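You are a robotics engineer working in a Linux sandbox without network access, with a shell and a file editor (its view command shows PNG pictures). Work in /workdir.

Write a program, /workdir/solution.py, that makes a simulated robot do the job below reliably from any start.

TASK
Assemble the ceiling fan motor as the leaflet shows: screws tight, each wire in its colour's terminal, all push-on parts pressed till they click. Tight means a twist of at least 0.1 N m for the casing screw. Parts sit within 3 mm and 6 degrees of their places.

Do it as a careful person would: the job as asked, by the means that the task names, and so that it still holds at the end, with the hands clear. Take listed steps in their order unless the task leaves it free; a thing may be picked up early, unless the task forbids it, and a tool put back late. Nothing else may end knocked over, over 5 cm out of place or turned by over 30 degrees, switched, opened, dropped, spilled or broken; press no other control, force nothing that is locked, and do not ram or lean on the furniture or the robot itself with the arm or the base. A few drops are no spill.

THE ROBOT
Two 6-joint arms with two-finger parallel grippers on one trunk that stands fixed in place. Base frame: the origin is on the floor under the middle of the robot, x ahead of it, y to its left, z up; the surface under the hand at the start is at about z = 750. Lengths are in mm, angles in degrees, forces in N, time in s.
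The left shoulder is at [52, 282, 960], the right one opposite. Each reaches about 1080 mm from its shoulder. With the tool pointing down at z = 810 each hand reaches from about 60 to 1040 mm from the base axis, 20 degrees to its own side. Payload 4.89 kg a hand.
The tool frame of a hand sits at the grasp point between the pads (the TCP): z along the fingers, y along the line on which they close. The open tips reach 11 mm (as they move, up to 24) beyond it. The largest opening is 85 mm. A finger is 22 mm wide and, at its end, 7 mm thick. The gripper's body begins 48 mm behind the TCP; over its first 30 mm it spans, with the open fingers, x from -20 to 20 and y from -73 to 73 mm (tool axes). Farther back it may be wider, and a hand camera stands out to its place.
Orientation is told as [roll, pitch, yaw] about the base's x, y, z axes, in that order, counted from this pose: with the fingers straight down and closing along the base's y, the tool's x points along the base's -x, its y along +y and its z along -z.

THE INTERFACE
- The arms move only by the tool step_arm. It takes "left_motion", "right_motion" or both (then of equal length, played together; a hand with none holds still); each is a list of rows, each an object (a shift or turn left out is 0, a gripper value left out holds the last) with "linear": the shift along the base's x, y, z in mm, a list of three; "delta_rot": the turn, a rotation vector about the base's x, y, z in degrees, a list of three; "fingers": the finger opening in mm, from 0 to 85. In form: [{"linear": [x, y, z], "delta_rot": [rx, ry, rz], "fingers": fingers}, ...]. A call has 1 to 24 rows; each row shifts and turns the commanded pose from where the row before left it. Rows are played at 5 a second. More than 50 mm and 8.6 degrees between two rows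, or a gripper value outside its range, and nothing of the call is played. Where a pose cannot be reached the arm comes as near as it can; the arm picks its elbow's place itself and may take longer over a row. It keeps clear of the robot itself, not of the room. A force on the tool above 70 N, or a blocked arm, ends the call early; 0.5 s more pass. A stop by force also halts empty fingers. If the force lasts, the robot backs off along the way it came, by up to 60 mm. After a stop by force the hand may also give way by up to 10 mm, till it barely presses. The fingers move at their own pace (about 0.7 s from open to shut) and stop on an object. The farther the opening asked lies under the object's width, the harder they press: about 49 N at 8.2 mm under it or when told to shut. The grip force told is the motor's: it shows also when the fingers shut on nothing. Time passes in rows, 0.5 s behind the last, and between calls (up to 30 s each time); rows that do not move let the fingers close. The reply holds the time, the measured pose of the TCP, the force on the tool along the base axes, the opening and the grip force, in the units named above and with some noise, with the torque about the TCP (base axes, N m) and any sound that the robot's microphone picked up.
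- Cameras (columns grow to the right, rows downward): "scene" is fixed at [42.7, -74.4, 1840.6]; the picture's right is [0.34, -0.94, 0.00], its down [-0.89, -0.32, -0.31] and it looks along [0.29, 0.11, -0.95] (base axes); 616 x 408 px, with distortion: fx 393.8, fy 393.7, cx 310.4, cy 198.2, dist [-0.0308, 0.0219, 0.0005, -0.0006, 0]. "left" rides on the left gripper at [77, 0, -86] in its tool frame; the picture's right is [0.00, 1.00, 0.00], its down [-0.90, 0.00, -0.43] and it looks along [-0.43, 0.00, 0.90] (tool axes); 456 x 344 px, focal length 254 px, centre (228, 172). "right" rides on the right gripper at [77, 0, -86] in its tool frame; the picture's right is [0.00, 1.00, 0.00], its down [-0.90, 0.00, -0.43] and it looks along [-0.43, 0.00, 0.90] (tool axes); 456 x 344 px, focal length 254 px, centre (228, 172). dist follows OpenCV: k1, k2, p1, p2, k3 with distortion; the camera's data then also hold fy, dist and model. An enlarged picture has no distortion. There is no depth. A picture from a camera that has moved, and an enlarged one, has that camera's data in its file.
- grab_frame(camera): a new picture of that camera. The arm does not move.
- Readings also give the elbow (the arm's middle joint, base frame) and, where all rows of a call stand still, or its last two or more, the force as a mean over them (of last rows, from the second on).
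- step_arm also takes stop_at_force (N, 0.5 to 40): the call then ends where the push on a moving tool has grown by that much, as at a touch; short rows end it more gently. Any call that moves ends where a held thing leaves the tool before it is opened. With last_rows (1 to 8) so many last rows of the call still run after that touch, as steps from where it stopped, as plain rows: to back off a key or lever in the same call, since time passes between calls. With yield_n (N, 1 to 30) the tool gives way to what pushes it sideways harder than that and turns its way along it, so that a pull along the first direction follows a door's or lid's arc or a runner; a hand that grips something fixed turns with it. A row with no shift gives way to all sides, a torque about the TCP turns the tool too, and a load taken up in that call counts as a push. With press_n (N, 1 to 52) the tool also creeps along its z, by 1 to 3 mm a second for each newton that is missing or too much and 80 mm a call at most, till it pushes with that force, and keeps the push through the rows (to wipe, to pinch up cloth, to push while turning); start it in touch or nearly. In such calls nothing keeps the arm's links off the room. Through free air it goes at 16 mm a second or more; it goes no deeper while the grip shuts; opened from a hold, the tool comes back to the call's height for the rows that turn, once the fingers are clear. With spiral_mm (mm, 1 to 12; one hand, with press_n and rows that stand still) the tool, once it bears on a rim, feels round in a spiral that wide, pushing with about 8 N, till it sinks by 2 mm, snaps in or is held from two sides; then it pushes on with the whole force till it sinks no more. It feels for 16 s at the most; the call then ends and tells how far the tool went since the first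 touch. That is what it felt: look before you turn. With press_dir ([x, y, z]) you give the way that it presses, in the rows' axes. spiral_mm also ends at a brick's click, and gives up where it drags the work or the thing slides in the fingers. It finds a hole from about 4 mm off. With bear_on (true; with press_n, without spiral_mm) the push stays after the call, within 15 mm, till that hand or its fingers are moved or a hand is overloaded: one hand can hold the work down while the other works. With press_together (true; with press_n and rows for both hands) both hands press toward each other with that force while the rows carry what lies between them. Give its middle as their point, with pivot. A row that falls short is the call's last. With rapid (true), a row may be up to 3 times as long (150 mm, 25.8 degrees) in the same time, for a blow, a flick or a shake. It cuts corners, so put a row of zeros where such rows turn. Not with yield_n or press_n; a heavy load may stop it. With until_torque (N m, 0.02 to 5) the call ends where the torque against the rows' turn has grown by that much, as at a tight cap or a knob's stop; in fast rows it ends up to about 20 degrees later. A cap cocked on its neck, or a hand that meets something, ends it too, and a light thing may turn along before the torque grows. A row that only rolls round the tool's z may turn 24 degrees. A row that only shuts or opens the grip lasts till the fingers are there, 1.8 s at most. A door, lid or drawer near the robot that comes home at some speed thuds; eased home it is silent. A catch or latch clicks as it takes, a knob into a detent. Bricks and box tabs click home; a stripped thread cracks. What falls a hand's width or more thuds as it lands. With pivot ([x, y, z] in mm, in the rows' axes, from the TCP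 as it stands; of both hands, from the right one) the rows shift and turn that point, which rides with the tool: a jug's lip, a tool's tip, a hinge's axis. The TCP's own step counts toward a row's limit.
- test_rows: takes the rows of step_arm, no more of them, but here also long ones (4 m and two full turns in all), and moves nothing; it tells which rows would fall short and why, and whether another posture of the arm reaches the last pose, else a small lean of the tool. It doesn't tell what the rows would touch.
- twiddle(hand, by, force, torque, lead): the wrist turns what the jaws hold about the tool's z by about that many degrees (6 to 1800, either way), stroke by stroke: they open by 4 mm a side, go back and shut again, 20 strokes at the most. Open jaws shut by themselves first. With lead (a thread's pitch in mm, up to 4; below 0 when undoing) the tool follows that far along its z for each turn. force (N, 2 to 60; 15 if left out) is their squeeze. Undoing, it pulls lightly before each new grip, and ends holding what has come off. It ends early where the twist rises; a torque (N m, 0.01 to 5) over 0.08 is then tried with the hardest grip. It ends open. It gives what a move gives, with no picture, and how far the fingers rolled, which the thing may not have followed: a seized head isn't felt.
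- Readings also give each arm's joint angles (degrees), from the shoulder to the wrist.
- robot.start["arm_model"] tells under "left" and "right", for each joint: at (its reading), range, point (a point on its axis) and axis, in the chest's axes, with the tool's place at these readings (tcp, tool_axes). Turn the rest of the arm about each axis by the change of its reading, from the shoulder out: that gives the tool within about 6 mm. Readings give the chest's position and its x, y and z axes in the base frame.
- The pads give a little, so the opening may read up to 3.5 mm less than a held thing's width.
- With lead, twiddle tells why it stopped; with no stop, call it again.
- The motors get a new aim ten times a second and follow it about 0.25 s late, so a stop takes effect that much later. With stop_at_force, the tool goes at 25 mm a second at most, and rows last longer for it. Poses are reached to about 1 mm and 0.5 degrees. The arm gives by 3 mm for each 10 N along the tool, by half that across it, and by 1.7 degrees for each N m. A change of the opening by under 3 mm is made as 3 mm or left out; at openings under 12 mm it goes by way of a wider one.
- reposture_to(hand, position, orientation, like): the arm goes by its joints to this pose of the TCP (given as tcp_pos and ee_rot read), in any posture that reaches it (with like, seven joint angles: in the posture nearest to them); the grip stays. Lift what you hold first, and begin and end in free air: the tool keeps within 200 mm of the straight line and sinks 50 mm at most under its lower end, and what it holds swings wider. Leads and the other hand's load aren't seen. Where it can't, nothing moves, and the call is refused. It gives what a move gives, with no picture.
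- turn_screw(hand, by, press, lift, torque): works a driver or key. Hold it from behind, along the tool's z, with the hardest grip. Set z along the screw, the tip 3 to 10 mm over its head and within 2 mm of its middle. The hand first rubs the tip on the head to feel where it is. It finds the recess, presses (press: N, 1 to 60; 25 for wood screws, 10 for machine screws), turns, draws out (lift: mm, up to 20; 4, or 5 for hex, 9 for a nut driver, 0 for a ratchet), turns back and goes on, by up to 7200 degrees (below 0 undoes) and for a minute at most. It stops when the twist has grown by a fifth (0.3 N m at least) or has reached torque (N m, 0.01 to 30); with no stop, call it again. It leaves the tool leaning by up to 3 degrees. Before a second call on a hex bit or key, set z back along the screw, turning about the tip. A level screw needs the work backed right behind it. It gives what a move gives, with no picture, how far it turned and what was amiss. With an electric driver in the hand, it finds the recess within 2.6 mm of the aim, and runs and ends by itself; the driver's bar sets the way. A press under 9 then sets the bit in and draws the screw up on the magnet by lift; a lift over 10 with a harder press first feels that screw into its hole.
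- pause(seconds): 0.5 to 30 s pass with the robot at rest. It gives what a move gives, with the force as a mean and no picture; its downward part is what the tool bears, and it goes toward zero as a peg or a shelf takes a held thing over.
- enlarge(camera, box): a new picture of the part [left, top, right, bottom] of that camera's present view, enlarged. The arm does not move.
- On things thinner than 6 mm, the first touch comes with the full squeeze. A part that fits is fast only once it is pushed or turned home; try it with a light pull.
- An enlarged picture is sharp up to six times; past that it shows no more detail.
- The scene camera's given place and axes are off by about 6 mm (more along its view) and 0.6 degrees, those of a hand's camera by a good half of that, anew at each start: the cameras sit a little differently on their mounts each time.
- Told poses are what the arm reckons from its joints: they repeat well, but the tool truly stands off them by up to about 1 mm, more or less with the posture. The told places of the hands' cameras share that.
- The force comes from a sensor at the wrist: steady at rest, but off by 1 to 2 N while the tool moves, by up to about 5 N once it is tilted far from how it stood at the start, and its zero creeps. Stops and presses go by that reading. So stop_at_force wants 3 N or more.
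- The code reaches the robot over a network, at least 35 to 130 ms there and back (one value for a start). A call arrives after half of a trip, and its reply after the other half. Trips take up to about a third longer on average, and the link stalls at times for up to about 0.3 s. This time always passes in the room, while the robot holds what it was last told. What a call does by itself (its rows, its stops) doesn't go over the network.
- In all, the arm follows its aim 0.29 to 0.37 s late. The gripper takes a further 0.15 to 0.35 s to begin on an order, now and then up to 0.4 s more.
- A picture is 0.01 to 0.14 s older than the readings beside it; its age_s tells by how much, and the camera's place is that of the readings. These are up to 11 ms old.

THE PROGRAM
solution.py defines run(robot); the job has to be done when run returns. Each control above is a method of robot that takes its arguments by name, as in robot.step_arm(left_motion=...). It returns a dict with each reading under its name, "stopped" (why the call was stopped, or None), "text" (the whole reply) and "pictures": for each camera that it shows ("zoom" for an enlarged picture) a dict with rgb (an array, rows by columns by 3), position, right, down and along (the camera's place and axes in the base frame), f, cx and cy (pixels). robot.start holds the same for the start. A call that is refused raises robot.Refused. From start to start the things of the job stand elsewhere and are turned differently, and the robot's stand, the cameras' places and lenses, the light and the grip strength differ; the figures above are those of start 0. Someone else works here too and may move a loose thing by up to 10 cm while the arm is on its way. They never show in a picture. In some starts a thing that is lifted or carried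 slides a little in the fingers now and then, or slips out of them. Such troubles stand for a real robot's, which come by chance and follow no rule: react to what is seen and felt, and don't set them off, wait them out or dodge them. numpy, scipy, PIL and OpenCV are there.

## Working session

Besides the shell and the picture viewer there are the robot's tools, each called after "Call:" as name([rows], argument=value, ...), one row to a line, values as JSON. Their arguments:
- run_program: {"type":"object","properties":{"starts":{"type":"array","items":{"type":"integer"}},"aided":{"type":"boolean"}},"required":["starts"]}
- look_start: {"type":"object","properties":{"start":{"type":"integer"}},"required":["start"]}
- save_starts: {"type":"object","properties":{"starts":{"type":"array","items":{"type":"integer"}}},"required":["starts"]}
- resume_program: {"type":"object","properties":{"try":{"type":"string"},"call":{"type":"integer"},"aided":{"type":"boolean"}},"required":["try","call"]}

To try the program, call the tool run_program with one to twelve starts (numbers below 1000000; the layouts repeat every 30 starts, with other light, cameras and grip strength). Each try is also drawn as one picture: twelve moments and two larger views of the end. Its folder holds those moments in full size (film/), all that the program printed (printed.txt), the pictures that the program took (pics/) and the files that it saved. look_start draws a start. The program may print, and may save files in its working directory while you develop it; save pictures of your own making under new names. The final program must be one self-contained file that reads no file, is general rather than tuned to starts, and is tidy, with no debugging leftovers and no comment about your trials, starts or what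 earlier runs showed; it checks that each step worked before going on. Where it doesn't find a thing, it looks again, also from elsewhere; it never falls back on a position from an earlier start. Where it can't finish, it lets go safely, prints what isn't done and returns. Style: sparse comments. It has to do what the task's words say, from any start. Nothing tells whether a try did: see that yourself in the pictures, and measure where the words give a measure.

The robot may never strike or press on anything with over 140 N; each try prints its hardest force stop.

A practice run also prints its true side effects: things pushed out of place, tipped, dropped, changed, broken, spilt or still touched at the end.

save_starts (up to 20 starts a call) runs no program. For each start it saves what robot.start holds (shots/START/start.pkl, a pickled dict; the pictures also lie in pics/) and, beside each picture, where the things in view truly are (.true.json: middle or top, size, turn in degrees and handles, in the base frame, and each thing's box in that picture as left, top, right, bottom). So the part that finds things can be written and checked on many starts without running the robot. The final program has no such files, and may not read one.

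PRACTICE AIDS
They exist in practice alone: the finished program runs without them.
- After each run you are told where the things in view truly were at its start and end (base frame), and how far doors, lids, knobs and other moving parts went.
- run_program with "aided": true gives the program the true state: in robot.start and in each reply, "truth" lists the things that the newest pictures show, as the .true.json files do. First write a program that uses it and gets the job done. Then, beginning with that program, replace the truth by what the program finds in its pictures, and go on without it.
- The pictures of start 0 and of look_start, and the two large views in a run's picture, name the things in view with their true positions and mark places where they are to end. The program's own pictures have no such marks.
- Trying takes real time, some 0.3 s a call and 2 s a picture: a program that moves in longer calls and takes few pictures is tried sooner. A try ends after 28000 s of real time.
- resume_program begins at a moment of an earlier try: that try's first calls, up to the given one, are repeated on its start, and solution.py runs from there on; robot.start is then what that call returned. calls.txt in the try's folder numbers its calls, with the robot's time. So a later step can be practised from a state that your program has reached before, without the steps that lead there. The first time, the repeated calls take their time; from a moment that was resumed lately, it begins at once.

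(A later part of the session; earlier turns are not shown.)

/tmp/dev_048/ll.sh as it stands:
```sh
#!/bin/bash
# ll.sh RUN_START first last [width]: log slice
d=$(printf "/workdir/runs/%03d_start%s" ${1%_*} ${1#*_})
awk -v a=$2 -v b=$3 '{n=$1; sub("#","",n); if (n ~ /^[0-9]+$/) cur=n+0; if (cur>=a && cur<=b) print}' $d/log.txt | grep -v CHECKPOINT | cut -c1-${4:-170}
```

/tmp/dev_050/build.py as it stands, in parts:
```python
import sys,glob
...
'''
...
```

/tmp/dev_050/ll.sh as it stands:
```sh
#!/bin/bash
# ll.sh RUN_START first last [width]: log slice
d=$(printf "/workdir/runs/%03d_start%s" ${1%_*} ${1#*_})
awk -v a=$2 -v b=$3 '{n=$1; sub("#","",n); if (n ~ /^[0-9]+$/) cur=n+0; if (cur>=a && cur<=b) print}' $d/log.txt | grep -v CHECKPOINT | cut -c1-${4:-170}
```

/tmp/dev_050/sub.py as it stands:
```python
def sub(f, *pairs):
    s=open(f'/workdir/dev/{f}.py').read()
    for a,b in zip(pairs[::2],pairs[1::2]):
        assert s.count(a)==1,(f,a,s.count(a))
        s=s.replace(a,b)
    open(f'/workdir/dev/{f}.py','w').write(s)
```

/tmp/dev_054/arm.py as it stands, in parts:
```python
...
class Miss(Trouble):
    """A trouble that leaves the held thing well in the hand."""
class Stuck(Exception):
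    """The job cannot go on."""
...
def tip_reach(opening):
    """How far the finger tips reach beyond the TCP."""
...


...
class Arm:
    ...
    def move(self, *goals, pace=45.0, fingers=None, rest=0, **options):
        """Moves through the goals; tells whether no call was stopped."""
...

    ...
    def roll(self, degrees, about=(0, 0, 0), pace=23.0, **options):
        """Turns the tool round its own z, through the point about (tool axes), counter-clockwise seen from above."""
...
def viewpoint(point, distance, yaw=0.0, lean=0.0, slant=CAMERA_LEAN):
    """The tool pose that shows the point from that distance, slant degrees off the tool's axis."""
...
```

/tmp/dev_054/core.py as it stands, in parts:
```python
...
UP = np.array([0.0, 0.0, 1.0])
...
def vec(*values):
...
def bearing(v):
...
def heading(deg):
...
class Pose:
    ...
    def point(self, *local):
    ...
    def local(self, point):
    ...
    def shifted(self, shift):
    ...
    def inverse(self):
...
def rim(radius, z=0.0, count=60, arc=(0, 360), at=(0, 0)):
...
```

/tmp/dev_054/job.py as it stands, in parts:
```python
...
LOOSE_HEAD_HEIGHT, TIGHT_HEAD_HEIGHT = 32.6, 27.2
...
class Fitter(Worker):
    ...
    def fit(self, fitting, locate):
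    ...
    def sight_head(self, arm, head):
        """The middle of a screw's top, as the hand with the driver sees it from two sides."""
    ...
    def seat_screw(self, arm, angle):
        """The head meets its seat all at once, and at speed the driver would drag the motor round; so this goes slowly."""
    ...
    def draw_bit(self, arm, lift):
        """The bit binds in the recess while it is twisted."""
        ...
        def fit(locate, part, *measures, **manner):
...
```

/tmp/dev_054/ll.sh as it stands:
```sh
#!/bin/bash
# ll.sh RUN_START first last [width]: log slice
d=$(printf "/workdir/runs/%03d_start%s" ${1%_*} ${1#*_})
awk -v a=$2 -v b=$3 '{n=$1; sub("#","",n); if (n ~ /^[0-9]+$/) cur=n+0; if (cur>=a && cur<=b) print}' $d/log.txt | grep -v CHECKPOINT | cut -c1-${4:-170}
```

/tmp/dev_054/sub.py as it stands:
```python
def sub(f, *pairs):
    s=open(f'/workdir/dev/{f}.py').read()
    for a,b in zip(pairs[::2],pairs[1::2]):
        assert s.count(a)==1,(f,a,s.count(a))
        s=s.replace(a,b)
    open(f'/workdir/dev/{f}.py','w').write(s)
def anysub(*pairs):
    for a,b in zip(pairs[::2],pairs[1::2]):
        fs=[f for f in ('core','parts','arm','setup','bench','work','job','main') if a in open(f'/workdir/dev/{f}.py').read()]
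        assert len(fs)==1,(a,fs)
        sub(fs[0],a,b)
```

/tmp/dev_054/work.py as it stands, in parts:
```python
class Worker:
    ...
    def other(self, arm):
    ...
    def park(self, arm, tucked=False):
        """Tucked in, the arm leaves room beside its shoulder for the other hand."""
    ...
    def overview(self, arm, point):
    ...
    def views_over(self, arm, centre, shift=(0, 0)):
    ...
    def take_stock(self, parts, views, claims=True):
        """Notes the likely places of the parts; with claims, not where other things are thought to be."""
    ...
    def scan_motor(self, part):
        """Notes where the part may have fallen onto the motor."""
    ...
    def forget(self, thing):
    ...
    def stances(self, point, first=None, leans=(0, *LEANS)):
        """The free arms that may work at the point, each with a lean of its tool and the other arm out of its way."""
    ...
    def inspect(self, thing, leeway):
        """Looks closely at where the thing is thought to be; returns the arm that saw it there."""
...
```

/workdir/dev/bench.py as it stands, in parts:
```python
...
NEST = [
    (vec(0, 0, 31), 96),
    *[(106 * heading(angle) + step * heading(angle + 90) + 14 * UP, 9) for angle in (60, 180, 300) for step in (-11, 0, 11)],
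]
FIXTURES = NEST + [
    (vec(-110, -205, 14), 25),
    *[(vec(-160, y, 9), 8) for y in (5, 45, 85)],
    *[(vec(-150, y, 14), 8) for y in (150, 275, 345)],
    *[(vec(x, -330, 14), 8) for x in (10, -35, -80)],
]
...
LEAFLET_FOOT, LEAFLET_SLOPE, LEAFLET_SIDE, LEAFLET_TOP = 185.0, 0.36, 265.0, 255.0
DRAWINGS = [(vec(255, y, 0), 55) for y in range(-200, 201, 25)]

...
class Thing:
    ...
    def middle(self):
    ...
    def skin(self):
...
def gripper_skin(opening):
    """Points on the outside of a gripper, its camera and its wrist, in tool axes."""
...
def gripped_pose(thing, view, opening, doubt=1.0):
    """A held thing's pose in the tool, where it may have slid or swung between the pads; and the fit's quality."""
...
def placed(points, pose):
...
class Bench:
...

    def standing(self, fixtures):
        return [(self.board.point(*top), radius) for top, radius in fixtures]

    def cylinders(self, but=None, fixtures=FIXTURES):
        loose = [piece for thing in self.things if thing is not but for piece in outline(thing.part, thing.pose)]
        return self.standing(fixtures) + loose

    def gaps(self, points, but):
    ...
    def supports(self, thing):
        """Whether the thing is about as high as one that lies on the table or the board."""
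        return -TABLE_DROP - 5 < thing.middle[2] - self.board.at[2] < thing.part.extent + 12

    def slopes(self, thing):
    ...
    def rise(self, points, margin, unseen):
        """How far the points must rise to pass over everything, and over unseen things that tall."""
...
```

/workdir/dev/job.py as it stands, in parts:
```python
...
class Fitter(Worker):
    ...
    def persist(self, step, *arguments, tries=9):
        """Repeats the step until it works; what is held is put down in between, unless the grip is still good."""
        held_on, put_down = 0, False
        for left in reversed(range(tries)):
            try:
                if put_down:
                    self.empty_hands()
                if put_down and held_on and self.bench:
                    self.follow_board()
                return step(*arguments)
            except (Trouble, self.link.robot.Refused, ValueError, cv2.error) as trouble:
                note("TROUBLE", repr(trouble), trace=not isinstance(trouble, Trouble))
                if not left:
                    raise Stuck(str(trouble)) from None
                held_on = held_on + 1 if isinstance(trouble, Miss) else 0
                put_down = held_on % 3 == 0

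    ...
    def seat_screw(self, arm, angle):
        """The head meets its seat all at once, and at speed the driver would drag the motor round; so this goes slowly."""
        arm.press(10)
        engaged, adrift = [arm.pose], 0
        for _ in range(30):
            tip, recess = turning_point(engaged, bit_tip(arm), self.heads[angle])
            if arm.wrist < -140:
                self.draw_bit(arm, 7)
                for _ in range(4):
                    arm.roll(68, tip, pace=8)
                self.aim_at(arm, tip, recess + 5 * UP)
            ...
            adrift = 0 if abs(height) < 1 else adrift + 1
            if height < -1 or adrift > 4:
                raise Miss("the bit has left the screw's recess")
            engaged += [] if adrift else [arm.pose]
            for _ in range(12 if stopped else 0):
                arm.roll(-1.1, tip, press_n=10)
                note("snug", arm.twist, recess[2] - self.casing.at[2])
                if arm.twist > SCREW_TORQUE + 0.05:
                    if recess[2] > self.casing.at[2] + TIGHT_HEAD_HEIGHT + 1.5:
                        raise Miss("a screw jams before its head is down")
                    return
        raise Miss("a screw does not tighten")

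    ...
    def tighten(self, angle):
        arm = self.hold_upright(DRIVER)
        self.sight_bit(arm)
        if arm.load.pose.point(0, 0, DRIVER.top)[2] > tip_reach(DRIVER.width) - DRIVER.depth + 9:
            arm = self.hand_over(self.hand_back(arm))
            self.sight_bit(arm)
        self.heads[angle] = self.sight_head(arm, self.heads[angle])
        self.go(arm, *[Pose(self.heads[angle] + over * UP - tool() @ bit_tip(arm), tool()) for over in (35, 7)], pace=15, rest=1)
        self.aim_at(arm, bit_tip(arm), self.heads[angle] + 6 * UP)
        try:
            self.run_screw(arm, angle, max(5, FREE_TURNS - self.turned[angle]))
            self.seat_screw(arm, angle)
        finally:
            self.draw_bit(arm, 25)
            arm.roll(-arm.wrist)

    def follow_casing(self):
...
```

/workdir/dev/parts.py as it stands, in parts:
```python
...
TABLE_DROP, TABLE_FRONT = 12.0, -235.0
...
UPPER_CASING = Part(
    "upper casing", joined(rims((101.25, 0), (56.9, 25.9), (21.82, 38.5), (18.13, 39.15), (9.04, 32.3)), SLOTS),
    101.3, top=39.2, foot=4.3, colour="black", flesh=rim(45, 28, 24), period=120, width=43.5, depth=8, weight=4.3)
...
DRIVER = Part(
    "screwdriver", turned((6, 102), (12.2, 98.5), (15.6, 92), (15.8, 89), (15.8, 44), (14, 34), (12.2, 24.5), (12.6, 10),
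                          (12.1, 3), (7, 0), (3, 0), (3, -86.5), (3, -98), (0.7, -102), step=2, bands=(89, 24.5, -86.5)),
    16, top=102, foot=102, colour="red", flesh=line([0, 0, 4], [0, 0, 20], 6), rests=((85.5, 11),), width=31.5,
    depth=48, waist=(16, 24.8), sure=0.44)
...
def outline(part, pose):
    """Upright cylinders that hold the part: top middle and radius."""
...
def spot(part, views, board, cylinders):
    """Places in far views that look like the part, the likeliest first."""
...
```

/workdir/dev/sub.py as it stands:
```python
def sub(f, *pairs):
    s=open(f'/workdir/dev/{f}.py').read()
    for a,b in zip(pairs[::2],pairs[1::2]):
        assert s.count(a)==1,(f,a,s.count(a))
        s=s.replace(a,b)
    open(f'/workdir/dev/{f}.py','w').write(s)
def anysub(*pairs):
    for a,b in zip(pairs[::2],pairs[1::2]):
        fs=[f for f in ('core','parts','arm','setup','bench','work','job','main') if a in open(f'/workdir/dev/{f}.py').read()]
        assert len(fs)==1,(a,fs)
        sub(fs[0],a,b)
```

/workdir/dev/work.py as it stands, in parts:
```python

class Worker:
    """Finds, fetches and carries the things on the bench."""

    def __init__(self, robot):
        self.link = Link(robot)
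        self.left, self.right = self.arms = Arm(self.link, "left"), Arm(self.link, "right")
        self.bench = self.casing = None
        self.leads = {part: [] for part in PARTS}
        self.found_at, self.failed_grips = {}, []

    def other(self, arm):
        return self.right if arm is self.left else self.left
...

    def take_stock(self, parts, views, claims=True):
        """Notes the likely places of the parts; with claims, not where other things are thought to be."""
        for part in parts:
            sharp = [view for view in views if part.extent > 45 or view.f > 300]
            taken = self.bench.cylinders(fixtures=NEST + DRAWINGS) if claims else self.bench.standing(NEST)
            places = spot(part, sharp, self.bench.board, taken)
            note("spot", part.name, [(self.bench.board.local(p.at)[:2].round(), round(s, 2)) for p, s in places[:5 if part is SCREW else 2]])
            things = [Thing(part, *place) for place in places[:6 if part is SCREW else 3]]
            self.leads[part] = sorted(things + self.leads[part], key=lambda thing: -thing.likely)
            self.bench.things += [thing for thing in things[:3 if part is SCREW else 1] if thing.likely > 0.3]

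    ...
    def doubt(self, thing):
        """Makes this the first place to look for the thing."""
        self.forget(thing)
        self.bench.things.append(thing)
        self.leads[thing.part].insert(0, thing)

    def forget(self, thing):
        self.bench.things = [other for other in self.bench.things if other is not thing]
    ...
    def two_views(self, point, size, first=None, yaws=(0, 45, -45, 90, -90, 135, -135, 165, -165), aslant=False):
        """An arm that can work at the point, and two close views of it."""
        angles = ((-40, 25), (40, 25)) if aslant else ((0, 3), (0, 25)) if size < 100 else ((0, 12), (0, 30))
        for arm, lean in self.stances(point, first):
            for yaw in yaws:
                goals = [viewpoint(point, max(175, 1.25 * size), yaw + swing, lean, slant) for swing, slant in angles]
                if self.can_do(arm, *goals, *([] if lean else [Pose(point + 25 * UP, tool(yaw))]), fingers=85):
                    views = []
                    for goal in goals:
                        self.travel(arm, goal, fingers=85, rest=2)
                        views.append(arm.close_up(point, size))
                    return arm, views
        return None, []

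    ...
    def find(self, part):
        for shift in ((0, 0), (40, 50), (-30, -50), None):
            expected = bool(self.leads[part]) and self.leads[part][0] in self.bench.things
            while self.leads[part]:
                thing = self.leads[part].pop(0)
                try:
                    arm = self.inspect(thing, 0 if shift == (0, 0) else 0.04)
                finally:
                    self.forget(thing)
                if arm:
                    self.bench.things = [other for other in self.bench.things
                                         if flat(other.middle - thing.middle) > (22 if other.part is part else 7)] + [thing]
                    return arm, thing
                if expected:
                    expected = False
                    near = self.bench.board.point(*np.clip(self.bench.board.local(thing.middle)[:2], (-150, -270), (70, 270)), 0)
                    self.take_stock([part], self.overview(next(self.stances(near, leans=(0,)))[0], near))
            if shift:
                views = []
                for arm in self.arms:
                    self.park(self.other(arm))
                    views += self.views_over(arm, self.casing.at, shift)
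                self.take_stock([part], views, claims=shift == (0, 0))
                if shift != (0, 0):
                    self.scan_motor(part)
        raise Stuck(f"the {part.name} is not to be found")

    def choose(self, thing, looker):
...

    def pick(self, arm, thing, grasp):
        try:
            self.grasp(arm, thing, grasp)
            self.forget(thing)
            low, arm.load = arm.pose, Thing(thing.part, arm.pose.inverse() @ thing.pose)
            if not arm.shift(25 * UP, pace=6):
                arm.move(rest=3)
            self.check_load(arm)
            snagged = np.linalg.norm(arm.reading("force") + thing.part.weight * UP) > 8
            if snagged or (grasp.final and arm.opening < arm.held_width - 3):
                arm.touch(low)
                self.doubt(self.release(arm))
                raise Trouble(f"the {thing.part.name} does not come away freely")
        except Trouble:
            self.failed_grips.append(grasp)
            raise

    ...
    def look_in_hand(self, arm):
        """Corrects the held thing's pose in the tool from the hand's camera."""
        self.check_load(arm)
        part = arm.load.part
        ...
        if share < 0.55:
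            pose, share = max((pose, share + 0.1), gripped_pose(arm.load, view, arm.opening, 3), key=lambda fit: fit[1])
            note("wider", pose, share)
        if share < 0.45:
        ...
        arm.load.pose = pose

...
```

```bash
cd /workdir && python3 - <<'EOF'
exec(open('dev/sub.py').read())
sub('bench','DRAWINGS = [(vec(255, y, 0), 55) for y in range(-200, 201, 25)]','DRAWINGS = [(vec(x, y, 0), 45) for x in (218, 265) for y in range(-200, 201, 20)]',
'''        """Whether the thing is about as high as one that lies on the table or the board."""
        return -TABLE_DROP - 5 < thing.middle[2] - self.board.at[2] < thing.part.extent + 12
''','''        """Whether the thing is about as high as one that lies on the table or the board, and off the leaflet."""
        x, y, z = self.board.local(thing.middle)
        return -TABLE_DROP - 5 < z < thing.part.extent + 12 and (x < LEAFLET_FOOT or abs(y) > LEAFLET_SIDE)
''',
'''    def cylinders(self, but=None, fixtures=FIXTURES):
        loose = [piece for thing in self.things if thing is not but for piece in outline(thing.part, thing.pose)]
        return self.standing(fixtures) + loose
''','''    def cylinders(self, but=None, fixtures=FIXTURES, likely=0.0):
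        loose = [thing for thing in self.things if thing is not but and thing.likely >= likely]
        return self.standing(fixtures) + [piece for thing in loose for piece in outline(thing.part, thing.pose)]
''')
sub('work','''

class Worker:
''','''

# The rounds of a search: how the views are shifted, and how likely a thing must be to rule out its place for others.
SEARCHES = (((0, 0), 0.65), ((40, 50), np.inf), ((-30, -50), np.inf))


class Worker:
''',
'self.found_at, self.failed_grips = {}, []','self.found_at, self.failed_grips, self.searches = {}, [], 0',
'''    def take_stock(self, parts, views, claims=True):
        """Notes the likely places of the parts; with claims, not where other things are thought to be."""
''','''    def take_stock(self, parts, views, claim=0.0, fixtures=NEST + DRAWINGS):
        """Notes where the parts may be, leaving out the fixtures and things at least as likely as claim."""
''',
'''            taken = self.bench.cylinders(fixtures=NEST + DRAWINGS) if claims else self.bench.standing(NEST)
            places = spot(part, sharp, self.bench.board, taken)
''','''            taken = self.bench.cylinders(fixtures=fixtures, likely=claim)
            places = spot(part, sharp, self.bench.board, taken)
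''',
'''                goals = [viewpoint(point, max(175, 1.25 * size), yaw + swing, lean, slant) for swing, slant in angles]
''','''                goals = [viewpoint(point, max(175, 1.25 * size), yaw + swing, lean, slant) for swing, slant in angles]
                goals = [goal.shifted(self.bench.rise(placed(gripper_skin(85), goal), 15, 0) * UP) for goal in goals]
''',
'''        for shift in ((0, 0), (40, 50), (-30, -50), None):
''','''        for attempt in range(len(SEARCHES) + 1):
''',
'self.inspect(thing, 0 if shift == (0, 0) else 0.04)','self.inspect(thing, 0.04 if attempt else 0)',
'''                    self.take_stock([part], self.overview(next(self.stances(near, leans=(0,)))[0], near))
            if shift:
                views = []
                for arm in self.arms:
                    self.park(self.other(arm))
                    views += self.views_over(arm, self.casing.at, shift)
                self.take_stock([part], views, claims=shift == (0, 0))
                if shift != (0, 0):
                    self.scan_motor(part)
        raise Stuck(f"the {part.name} is not to be found")
''','''                    self.take_stock([part], self.overview(next(self.stances(near, leans=(0,)))[0], near), SEARCHES[0][1])
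            if attempt < len(SEARCHES):
                self.search_bench(part)
        raise Stuck(f"the {part.name} is not to be found")

    def search_bench(self, part):
        shift, claim = SEARCHES[self.searches % len(SEARCHES)]
        views = []
        for arm in self.arms:
            self.park(self.other(arm))
            views += self.views_over(arm, self.casing.at, shift)
        self.searches += 1
        self.take_stock([part], views, claim, NEST + DRAWINGS if self.searches % len(SEARCHES) else NEST)
        if any(shift):
            self.scan_motor(part)
''',
'''            self.forget(thing)
            low, arm.load = arm.pose, Thing(thing.part, arm.pose.inverse() @ thing.pose)
            if not arm.shift(25 * UP, pace=6):
''','''            self.forget(thing)
            self.searches = 0
            low, arm.load = arm.pose.shifted(self.way_out(thing)), Thing(thing.part, arm.pose.inverse() @ thing.pose)
            if not arm.move(low, low.shifted(25 * UP), pace=6):
''',
'''    def pick(self, arm, thing, grasp):
''','''    def way_out(self, thing):
        """The shift that draws a thing on the board out from under the motor's rim."""
        if thing.part.weight or not thing.part.waist or thing.middle[2] > self.casing.at[2] - 3:
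            return np.zeros(3)
        outward = heading(bearing(thing.middle - self.casing.at))
        covered = UPPER_CASING.radius + 2 - ((thing.skin() - self.casing.at) @ outward).min()
        return covered * outward + UP if covered > 0 else np.zeros(3)

    def pick(self, arm, thing, grasp):
''',
'''            pose, share = max((pose, share + 0.1), gripped_pose(arm.load, view, arm.opening, 3), key=lambda fit: fit[1])
''','''            wider = [gripped_pose(arm.load, view, arm.opening, doubt) for doubt in (3, 6)]
            pose, share = max((pose, share + 0.1), *wider, key=lambda fit: fit[1])
''')
sub('work','if thing.part.weight or not thing.part.waist or thing.middle[2] > self.casing.at[2] - 3:','if not thing.part.waist or thing.middle[2] > self.casing.at[2] - 3:')
sub('job','except (Trouble, self.link.robot.Refused, ValueError, cv2.error) as trouble:','except (Trouble, self.link.robot.Refused, ValueError, IndexError, StopIteration, cv2.error) as trouble:')
sub('bench','''    def standing(self, fixtures):
        return [(self.board.point(*top), radius) for top, radius in fixtures]

''','','''        return self.standing(fixtures) + [piece for thing in loose for piece in outline(thing.part, thing.pose)]
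''','''        return ([(self.board.point(*top), radius) for top, radius in fixtures]
                + [piece for thing in loose for piece in outline(thing.part, thing.pose)])
''')
EOF
grep -n "standing(" dev/{bench,work,job}.py; dev/ll.sh 54_219 535 570 260 | grep -v " test " | grep -v truth | sed 's/ op[0-9.]* g[0-9]*//' | tail -42
```

```text
  543 L4 press_n=2 p[649.2,11.6,986.0] r[0.5,0.0,-169.2] F[-1.0,0.4,2.1] 
  544 L4 stop_at_force=8 p[649.1,11.6,992.0] r[0.5,0.0,-169.2] F[0.0,0.0,-1.5] 
  545 L11  p[650.2,10.2,991.9] r[0.1,-0.3,-101.3] F[-0.6,0.0,-1.7] 
  546 L11  p[652.8,10.9,992.1] r[-0.1,-0.5,-33.2] F[-0.9,-0.4,-0.7] 
  547 L11  p[652.5,13.1,992.0] r[-0.8,0.0,34.9] F[-0.9,-0.1,-1.4] 
  548 L11  p[650.8,13.8,992.0] r[-0.4,0.8,103.1] F[-1.1,-0.4,-1.7] 
  549 L2  p[648.9,14.5,990.7] r[-0.4,0.8,103.1] F[-0.5,-0.4,-1.2] 
  550 L6 press_n=10 p[648.6,14.4,985.8] r[-0.6,0.9,103.1] F[-1.0,0.5,9.4] 
  551 L22 press_n=10 until_torque=0.22 p[649.1,14.2,985.6] r[-0.9,0.5,79.0] F[-1.2,0.3,9.5] 
#551 t1119 slow 2023.30 -0.01 [651.3,10.4,806.5] [1.8,-0.1,179.1] [651.1,10.5,806.9] False
  552 L22 press_n=10 until_torque=0.22 p[650.1,13.5,985.9] r[-1.0,0.0,54.9] F[-0.7,-0.7,10.8] 
#552 t1124 slow 2047.30 0.02 [651.6,10.2,806.8] [1.8,0.0,179.1] [651.1,10.4,806.5] False
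  553 L22 press_n=10 until_torque=0.22 p[650.0,12.6,985.8] r[-0.8,-0.5,31.0] F[-1.3,-1.3,8.6] 
#553 t1129 slow 2071.10 0.02 [651.0,10.4,806.7] [1.8,0.1,179.1] [651.2,10.4,806.8] False
  554 L22 press_n=10 until_torque=0.22 p[650.9,12.2,985.7] r[-0.6,-0.8,7.0] F[-1.7,-0.6,8.5] 
#554 t1134 slow 2095.10 0.00 [651.8,10.5,806.6] [1.8,0.1,179.1] [651.2,10.4,806.7] False
  555 L22 press_n=10 until_torque=0.22 p[650.6,11.3,985.9] r[-0.2,-1.1,-17.1] F[-1.6,-1.3,7.9] 
#555 t1139 slow 2119.10 0.01 [651.9,10.3,806.8] [1.9,0.1,179.1] [651.3,10.4,806.6] False
  556 L22 press_n=10 until_torque=0.22 p[650.4,10.2,985.6] r[0.3,-1.0,-41.1] F[-2.4,-0.1,9.7] 
#556 t1144 slow 2142.90 0.00 [652.0,10.2,806.5] [1.9,0.1,179.1] [651.3,10.4,806.8] False
  557 L22 press_n=10 until_torque=0.22 p[648.7,10.1,985.6] r[0.9,-1.0,-64.9] F[-1.2,-1.7,8.5] 
#557 t1150 slow 2166.70 0.06 [651.8,10.3,806.5] [2.0,0.0,179.1] [651.4,10.4,806.5] False
  558 L22 press_n=10 until_torque=0.22 p[648.7,9.6,985.6] r[1.0,-0.5,-86.6] F[-0.6,-0.3,-0.2] stopped in row 20 (left hand): the torque grew by the amount asked; the commanded pose is now the measured one
#558 t1157 slow 2188.40 -0.01 [651.8,10.2,806.5] [2.0,0.0,179.1] [651.4,10.4,806.5] True
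  559 L3 press_n=10 p[648.8,9.6,985.5] r[1.0,-0.4,-87.4] F[-1.6,0.2,11.0] 
#559 t1158 snug 0.21 33.45
  560 L3 press_n=10 p[648.8,9.5,985.5] r[1.0,-0.4,-88.4] F[-1.6,-0.1,9.0] 
#560 t1160 snug 0.26 33.45
  561 L3 press_n=10 p[648.9,9.4,985.5] r[1.0,-0.4,-89.5] F[-1.7,0.3,8.7] 
#561 t1161 snug 0.25 33.45
  562 L3 press_n=10 p[649.0,9.4,985.5] r[0.9,-0.4,-90.5] F[-1.5,0.3,9.6] 
#562 t1162 snug 0.28 33.45
  563 L3  p[649.1,9.2,985.5] r[0.9,-0.3,-89.6] F[-1.3,0.0,9.2] 
#563 t1164 unwind -0.02
  564 L4 press_n=2 p[649.1,9.2,985.5] r[0.9,-0.3,-89.6] F[-0.4,-0.3,2.4] 
  565 L13 stop_at_force=8 p[648.9,9.4,1009.5] r[0.9,-0.4,-89.5] F[-0.3,-0.4,-1.7] 
  566 L5  p[649.0,9.4,1009.1] r[0.0,-1.1,-24.4] F[-0.7,-0.1,-1.2] 
#566 t1170 TROUBLE Miss('a screw jams before its head is down')
  567 L5  p[633.9,11.7,1103.0] r[0.1,0.0,0.0] F[-0.9,-0.7,-0.8] 
  568 R24  f=85 p[633.2,-159.6,984.0] r[-0.3,60.0,-90.1] F[-1.7,-3.3,-2.2] 
  569 R1  p[633.2,-159.5,984.1] r[-0.2,60.0,-90.1] F[-1.7,-3.2,-2.0] 
  570 L3  p[634.1,11.8,1102.3] r[0.1,0.0,0.2] F[-0.5,0.0,-1.4] 
```

```bash
cd /workdir && for s in 219 234 235; do echo == $s; grep -E "turn_screw|^#[0-9]+ t[0-9]+ (head|bit|TROUBLE|STEP 1[0-3])" runs/054_start$s/log.txt | sed 's/ op[0-9.]* g[0-9]*//; s/press=10 lift=4 torque=0.22//; s/; the commanded pose is now the measured one//; s/ t[0-9.]* b[-0-9]* y[-0-9.]*//' | cut -c1-270; done
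```

```text
== 219
#492 t843 STEP 10 tightening a screw
#529 t922 bit [0.8,-1.3,179.0] [0.1,-0.5,179.1] 0.55
#533 t930 head [651.2,10.6,805.7] <650.9,10.9,806.1> 0.90
  536 Lturn_screw by=1930.0  p[649.8,10.4,991.8] r[0.0,-0.2,-149.7] F[-0.3,-0.1,-1.2]T[0.02,-0.03,-0.01] turned: 734.0
  537 Lturn_screw by=1196.0  p[652.0,10.5,992.4] r[-0.2,-0.9,-162.7] F[-0.2,-0.9,-2.1]T[0.1,-0.03,-0.02] turned: 836.0
  538 Lturn_screw by=360.0  p[651.1,10.1,987.3] r[-0.1,-0.4,-97.1] F[-0.5,-0.6,-0.9]T[-0.07,-0.11,0.01] turned: 357.0
#566 t1170 TROUBLE Miss('a screw jams before its head is down')
#577 t1192 bit [0.1,-0.5,179.1] [2.2,-0.1,188.3] 0.55
#581 t1199 head [650.9,10.9,806.1] <651.7,9.8,797.5> 0.64
  584 Lturn_screw by=5.0  p[652.2,9.7,985.5] r[0.2,-0.6,-3.9] F[-0.8,-0.1,0.6]T[-0.01,-0.14,-0.01] turned: 1.0 stopped: the twist has grown
#592 t1230 STEP 11 tightening a screw
#603 t1251 bit [2.2,-0.1,188.3] [2.5,-0.1,187.9] 0.53
#607 t1259 head [520.4,85.1,805.7] <521.6,86.3,805.7> 0.74
  609 Lturn_screw by=1930.0  p[521.8,86.5,1000.3] r[0.2,-0.7,-162.5] F[-0.2,-0.7,-1.4]T[0.11,-0.02,0.0] turned: 130.0
  610 Lturn_screw by=1800.0  p[520.1,86.8,997.9] r[0.3,-0.6,-162.4] F[-0.1,0.0,-1.3]T[-0.01,0.0,-0.02] turned: 914.0
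  611 Lturn_screw by=886.0  p[521.6,85.1,991.4] r[-0.2,-1.0,-118.1] F[-0.2,0.2,-2.2]T[-0.05,-0.02,-0.02] turned: 883.0
#649 t1562 STEP 12 tightening a screw
#660 t1584 bit [2.5,-0.1,187.9] [3.3,-0.1,196.3] 0.53
#693 t1658 bit [-1.5,-1.4,179.0] [-1.0,-0.7,177.9] 0.52
#697 t1666 head [521.2,-65.0,805.7] <520.7,-64.2,804.8> 0.81
  699 Lturn_screw by=1930.0  p[519.9,-64.5,987.4] r[0.1,0.4,-170.5] F[-0.7,-0.3,-1.5]T[0.05,-0.08,-0.03] turned: 511.0
  700 Lturn_screw by=1419.0  p[520.3,-64.5,990.3] r[0.0,0.1,-158.1] F[0.0,-0.5,-2.3]T[0.06,0.0,-0.01] turned: 685.0
  701 Lturn_screw by=734.0  p[519.8,-63.5,992.6] r[0.3,0.3,-165.6] F[-0.4,-0.7,-1.6]T[0.1,-0.07,-0.02] turned: 644.0
  702 Lturn_screw by=90.0  p[520.4,-65.1,988.3] r[0.2,0.2,-67.8] F[-0.6,-0.2,-1.3]T[0.03,-0.08,-0.02] turned: 88.0
#712 t1864 TROUBLE Miss('a screw jams before its head is down')
#723 t1886 bit [-1.0,-0.7,177.9] [-0.3,0.1,197.9] 0.56
#755 t1960 bit [0.4,-1.1,179.0] [1.7,0.3,180.0] 0.55
#759 t1967 head [520.7,-64.2,804.8] <520.8,-64.7,799.6> 0.63
  761 Lturn_screw by=5.0  p[520.1,-66.2,982.7] r[0.6,-0.2,-51.9] F[-0.5,-0.5,0.5]T[0.03,-0.12,0.12] turned: 0.0 stopped: the twist has grown
#768 t2003 TROUBLE Miss('a screw jams before its head is down')
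#779 t2025 bit [1.7,0.3,180.0] [2.3,0.1,184.9] 0.54
#783 t2033 head [520.8,-64.7,799.6] <520.4,-63.5,799.7> 0.93
  785 Lturn_screw by=5.0  p[520.8,-64.1,987.0] r[0.0,-0.4,-53.5] F[-0.1,-0.2,-0.2]T[0.03,-0.01,0.15] turned: 1.0 stopped: the twist has grown
#792 t2062 TROUBLE Miss('a screw jams before its head is down')
#848 t2183 bit [-0.3,-1.3,178.9] [-0.6,-1.8,178.0] 0.54
#852 t2191 head [520.4,-63.5,799.7] <519.6,-62.7,799.4> 0.63
  854 Lturn_screw by=5.0  p[520.7,-61.9,975.8] r[-0.2,0.2,-54.4] F[-0.8,-0.3,0.3]T[0.02,-0.08,0.15] turned: 1.0 stopped: the twist has grown
#861 t2229 STEP 13 putting the screwdriver back
== 234
#433 t725 STEP 10 tightening a screw
#470 t804 bit [0.9,0.4,178.7] [0.8,-3.0,180.7] 0.55
#474 t812 head [649.9,9.1,805.5] <649.6,9.3,806.1> 0.52
  476 Lturn_screw by=1930.0  p[649.1,9.1,986.4] r[0.3,-0.1,-19.6] F[-0.1,-0.7,0.8]T[-0.01,0.17,0.02] turned: 373.0 stopped: the bit has found no recess
#478 t883 TROUBLE Miss('the bit has found no recess')
#489 t904 bit [0.8,-3.0,180.7] [-1.2,0.3,185.4] 0.55
#493 t912 head [649.6,9.3,806.1] <649.5,9.6,804.2> 0.79
  495 Lturn_screw by=1557.0  p[649.9,12.7,994.2] r[0.8,-0.6,-167.8] F[0.8,-0.8,-0.1]T[0.11,0.1,0.01] turned: 31.0
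  496 Lturn_screw by=1526.0  p[647.9,11.9,995.2] r[0.6,-0.7,-159.0] F[0.3,-0.6,0.1]T[0.09,0.0,0.01] turned: 656.0
  497 Lturn_screw by=870.0  p[650.3,8.7,995.3] r[0.1,-1.0,-50.2] F[0.5,-0.7,0.9]T[0.1,0.08,0.01] turned: 0.0 stopped: the bit has found no recess
#499 t1086 TROUBLE Miss('the bit has found no recess')
#510 t1107 bit [-1.2,0.3,185.4] [6.2,-0.2,193.4] 0.54
#544 t1182 bit [-0.1,-0.5,178.6] [0.1,-1.3,179.2] 0.56
#548 t1190 head [649.5,9.6,804.2] <650.0,8.9,802.3> 0.50
  551 Lturn_screw by=870.0  p[651.2,8.8,980.5] r[-0.3,0.1,-79.0] F[0.2,0.2,1.2]T[0.01,0.02,-0.22] turned: 800.0 stopped: the twist has grown
#559 t1267 STEP 11 tightening a screw
#570 t1289 bit [0.1,-1.3,179.2] [0.4,0.0,183.5] 0.56
#574 t1296 head [519.1,84.6,805.5] <519.8,84.7,805.1> 0.94
  576 Lturn_screw by=1930.0  p[519.5,85.5,992.5] r[0.2,-0.1,-150.7] F[-0.2,-0.3,-0.2]T[0.04,-0.03,0.03] turned: 828.0
  577 Lturn_screw by=1102.0  p[519.0,84.9,993.3] r[0.1,-0.1,-158.1] F[0.2,0.1,-0.3]T[-0.01,0.03,0.02] turned: 709.0
  578 Lturn_screw by=393.0  p[520.1,85.1,991.2] r[-0.2,-0.4,-35.0] F[0.0,-0.2,0.2]T[0.01,-0.07,0.03] turned: 391.0
#609 t1534 TROUBLE Miss('a screw jams before its head is down')
#620 t1556 bit [0.4,0.0,183.5] [1.8,0.1,193.0] 0.57
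#654 t1631 bit [-1.7,-0.8,179.2] [-0.7,0.8,178.7] 0.57
#658 t1639 head [519.8,84.7,805.1] <520.9,84.9,799.0> 0.81
  661 Lturn_screw by=5.0  p[519.8,84.3,975.9] r[-0.1,-0.2,-3.8] F[0.7,-0.5,0.9]T[0.05,0.05,0.02] turned: 1.0 stopped: the twist has grown
#668 t1672 STEP 12 tightening a screw
#679 t1694 bit [-0.7,0.8,178.7] [-0.5,0.5,178.6] 0.55
#683 t1702 head [518.8,-65.9,805.5] <518.8,-65.7,805.0> 0.60
  685 Lturn_screw by=1930.0  p[517.1,-65.5,987.8] r[0.0,0.6,-171.5] F[0.7,0.1,-0.6]T[0.0,0.11,0.01] turned: 696.0
  686 Lturn_screw by=1234.0  p[518.7,-66.2,985.6] r[0.0,0.0,-162.4] F[0.0,0.0,-0.2]T[0.02,0.01,0.02] turned: 787.0
  687 Lturn_screw by=447.0  p[518.0,-65.4,980.2] r[0.1,-0.7,-47.9] F[0.3,0.4,-0.1]T[-0.07,0.01,0.02] turned: 445.0
#715 t1942 STEP 13 putting the screwdriver back
== 235
#420 t618 TROUBLE Trouble('the fingers missed the screw')
#487 t731 TROUBLE Trouble('the screw slipped out')
#552 t838 STEP 10 tightening a screw
#586 t905 bit [0.3,-0.5,179.5] [0.2,-0.2,179.8] 0.57
#590 t912 head [550.6,109.6,805.5] <550.1,108.9,806.6> 0.89
  592 Lturn_screw by=1930.0  p[549.8,109.1,984.4] r[-0.2,-0.2,-147.9] F[-0.5,-1.0,-1.2]T[0.16,-0.07,0.0] turned: 868.0
  593 Lturn_screw by=1062.0  p[549.5,108.9,982.1] r[0.1,-0.2,-128.4] F[-0.3,-0.7,-1.1]T[0.1,-0.05,-0.01] turned: 912.0
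  594 Lturn_screw by=150.0  p[549.2,109.4,977.9] r[0.3,-0.4,-90.4] F[0.3,-1.6,0.0]T[0.12,-0.06,0.01] turned: 149.0
#643 t1157 STEP 11 tightening a screw
#653 t1176 bit [0.2,-0.2,179.8] [-0.6,0.3,179.7] 0.55
#657 t1184 head [420.4,185.0,805.5] <421.1,184.9,807.4> 0.90
  660 Lturn_screw by=1930.0  p[420.1,184.6,992.4] r[-0.3,0.3,-157.3] F[-0.2,-0.3,-1.3]T[0.04,-0.03,0.0] turned: 492.0
  661 Lturn_screw by=1438.0  p[421.7,184.0,993.9] r[-0.4,-0.3,-154.5] F[-0.5,-0.5,-1.3]T[0.06,-0.08,0.0] turned: 637.0
  662 Lturn_screw by=801.0  p[421.4,184.7,988.0] r[-0.1,-0.4,-22.7] F[-0.8,-0.7,-0.9]T[0.09,-0.11,0.0] turned: 799.0
#690 t1413 TROUBLE Miss('a screw jams before its head is down')
#700 t1434 bit [-0.6,0.3,179.7] [1.1,0.2,189.9] 0.54
#733 t1504 bit [0.7,0.2,178.5] [2.0,1.3,178.0] 0.57
#737 t1512 head [421.1,184.9,807.4] <422.3,185.3,800.7> 0.91
  740 Lturn_screw by=5.0  p[422.1,186.3,976.9] r[-0.3,-0.7,-79.5] F[-0.1,-0.6,-1.2]T[0.08,-0.05,0.0] turned: 4.0
#749 t1554 STEP 12 tightening a screw
#759 t1574 bit [2.0,1.3,178.0] [2.0,0.5,178.3] 0.57
#763 t1582 head [420.1,34.2,805.5] <418.9,35.0,807.2> 0.96
  771 Lturn_screw by=1930.0  p[418.5,34.8,985.0] r[-0.1,-0.4,-157.3] F[-0.5,-0.2,-1.1]T[0.03,-0.06,-0.01] turned: 737.0
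  772 Lturn_screw by=1193.0  p[418.3,34.8,982.8] r[-0.1,-0.5,-137.4] F[-0.5,-0.1,-0.9]T[0.01,-0.06,0.0] turned: 912.0
  773 Lturn_screw by=281.0  p[418.4,35.1,977.4] r[0.1,-1.0,-44.1] F[-0.1,-0.6,-0.8]T[0.08,-0.04,0.01] turned: 279.0
#807 t1831 STEP 13 putting the screwdriver back
#1024 t2182 TROUBLE Trouble('the blue wire slipped out')
```

```bash
cd /workdir && python3 - <<'EOF'
exec(open('dev/sub.py').read())
sub('job','''        """The head meets its seat all at once, and at speed the driver would drag the motor round; so this goes slowly."""
''','''        """Turns the screw until it is tight; returns the height of its head as felt. The head meets its seat
        all at once, and at speed the driver would drag the motor round; so this goes slowly."""
''','''                    if recess[2] > self.casing.at[2] + TIGHT_HEAD_HEIGHT + 1.5:
                        raise Miss("a screw jams before its head is down")
                    return
''','''                    return recess[2]
''','''            self.seat_screw(arm, angle)
        finally:
            self.draw_bit(arm, 25)
            arm.roll(-arm.wrist)
''','''            felt = self.seat_screw(arm, angle)
        finally:
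            self.draw_bit(arm, 25)
            arm.roll(-arm.wrist)
        limit = self.casing.at[2] + TIGHT_HEAD_HEIGHT + 1.5
        if felt > limit and self.sight_head(arm, self.heads[angle])[2] > limit:  # the driver may have slid in the fingers
            raise Miss("a screw jams before its head is down")
''','tip_reach(DRIVER.width) - DRIVER.depth + 9','tip_reach(DRIVER.width) - DRIVER.depth + 7')
EOF
python3 dev/build.py x6.py
```

```text
(no output)
```

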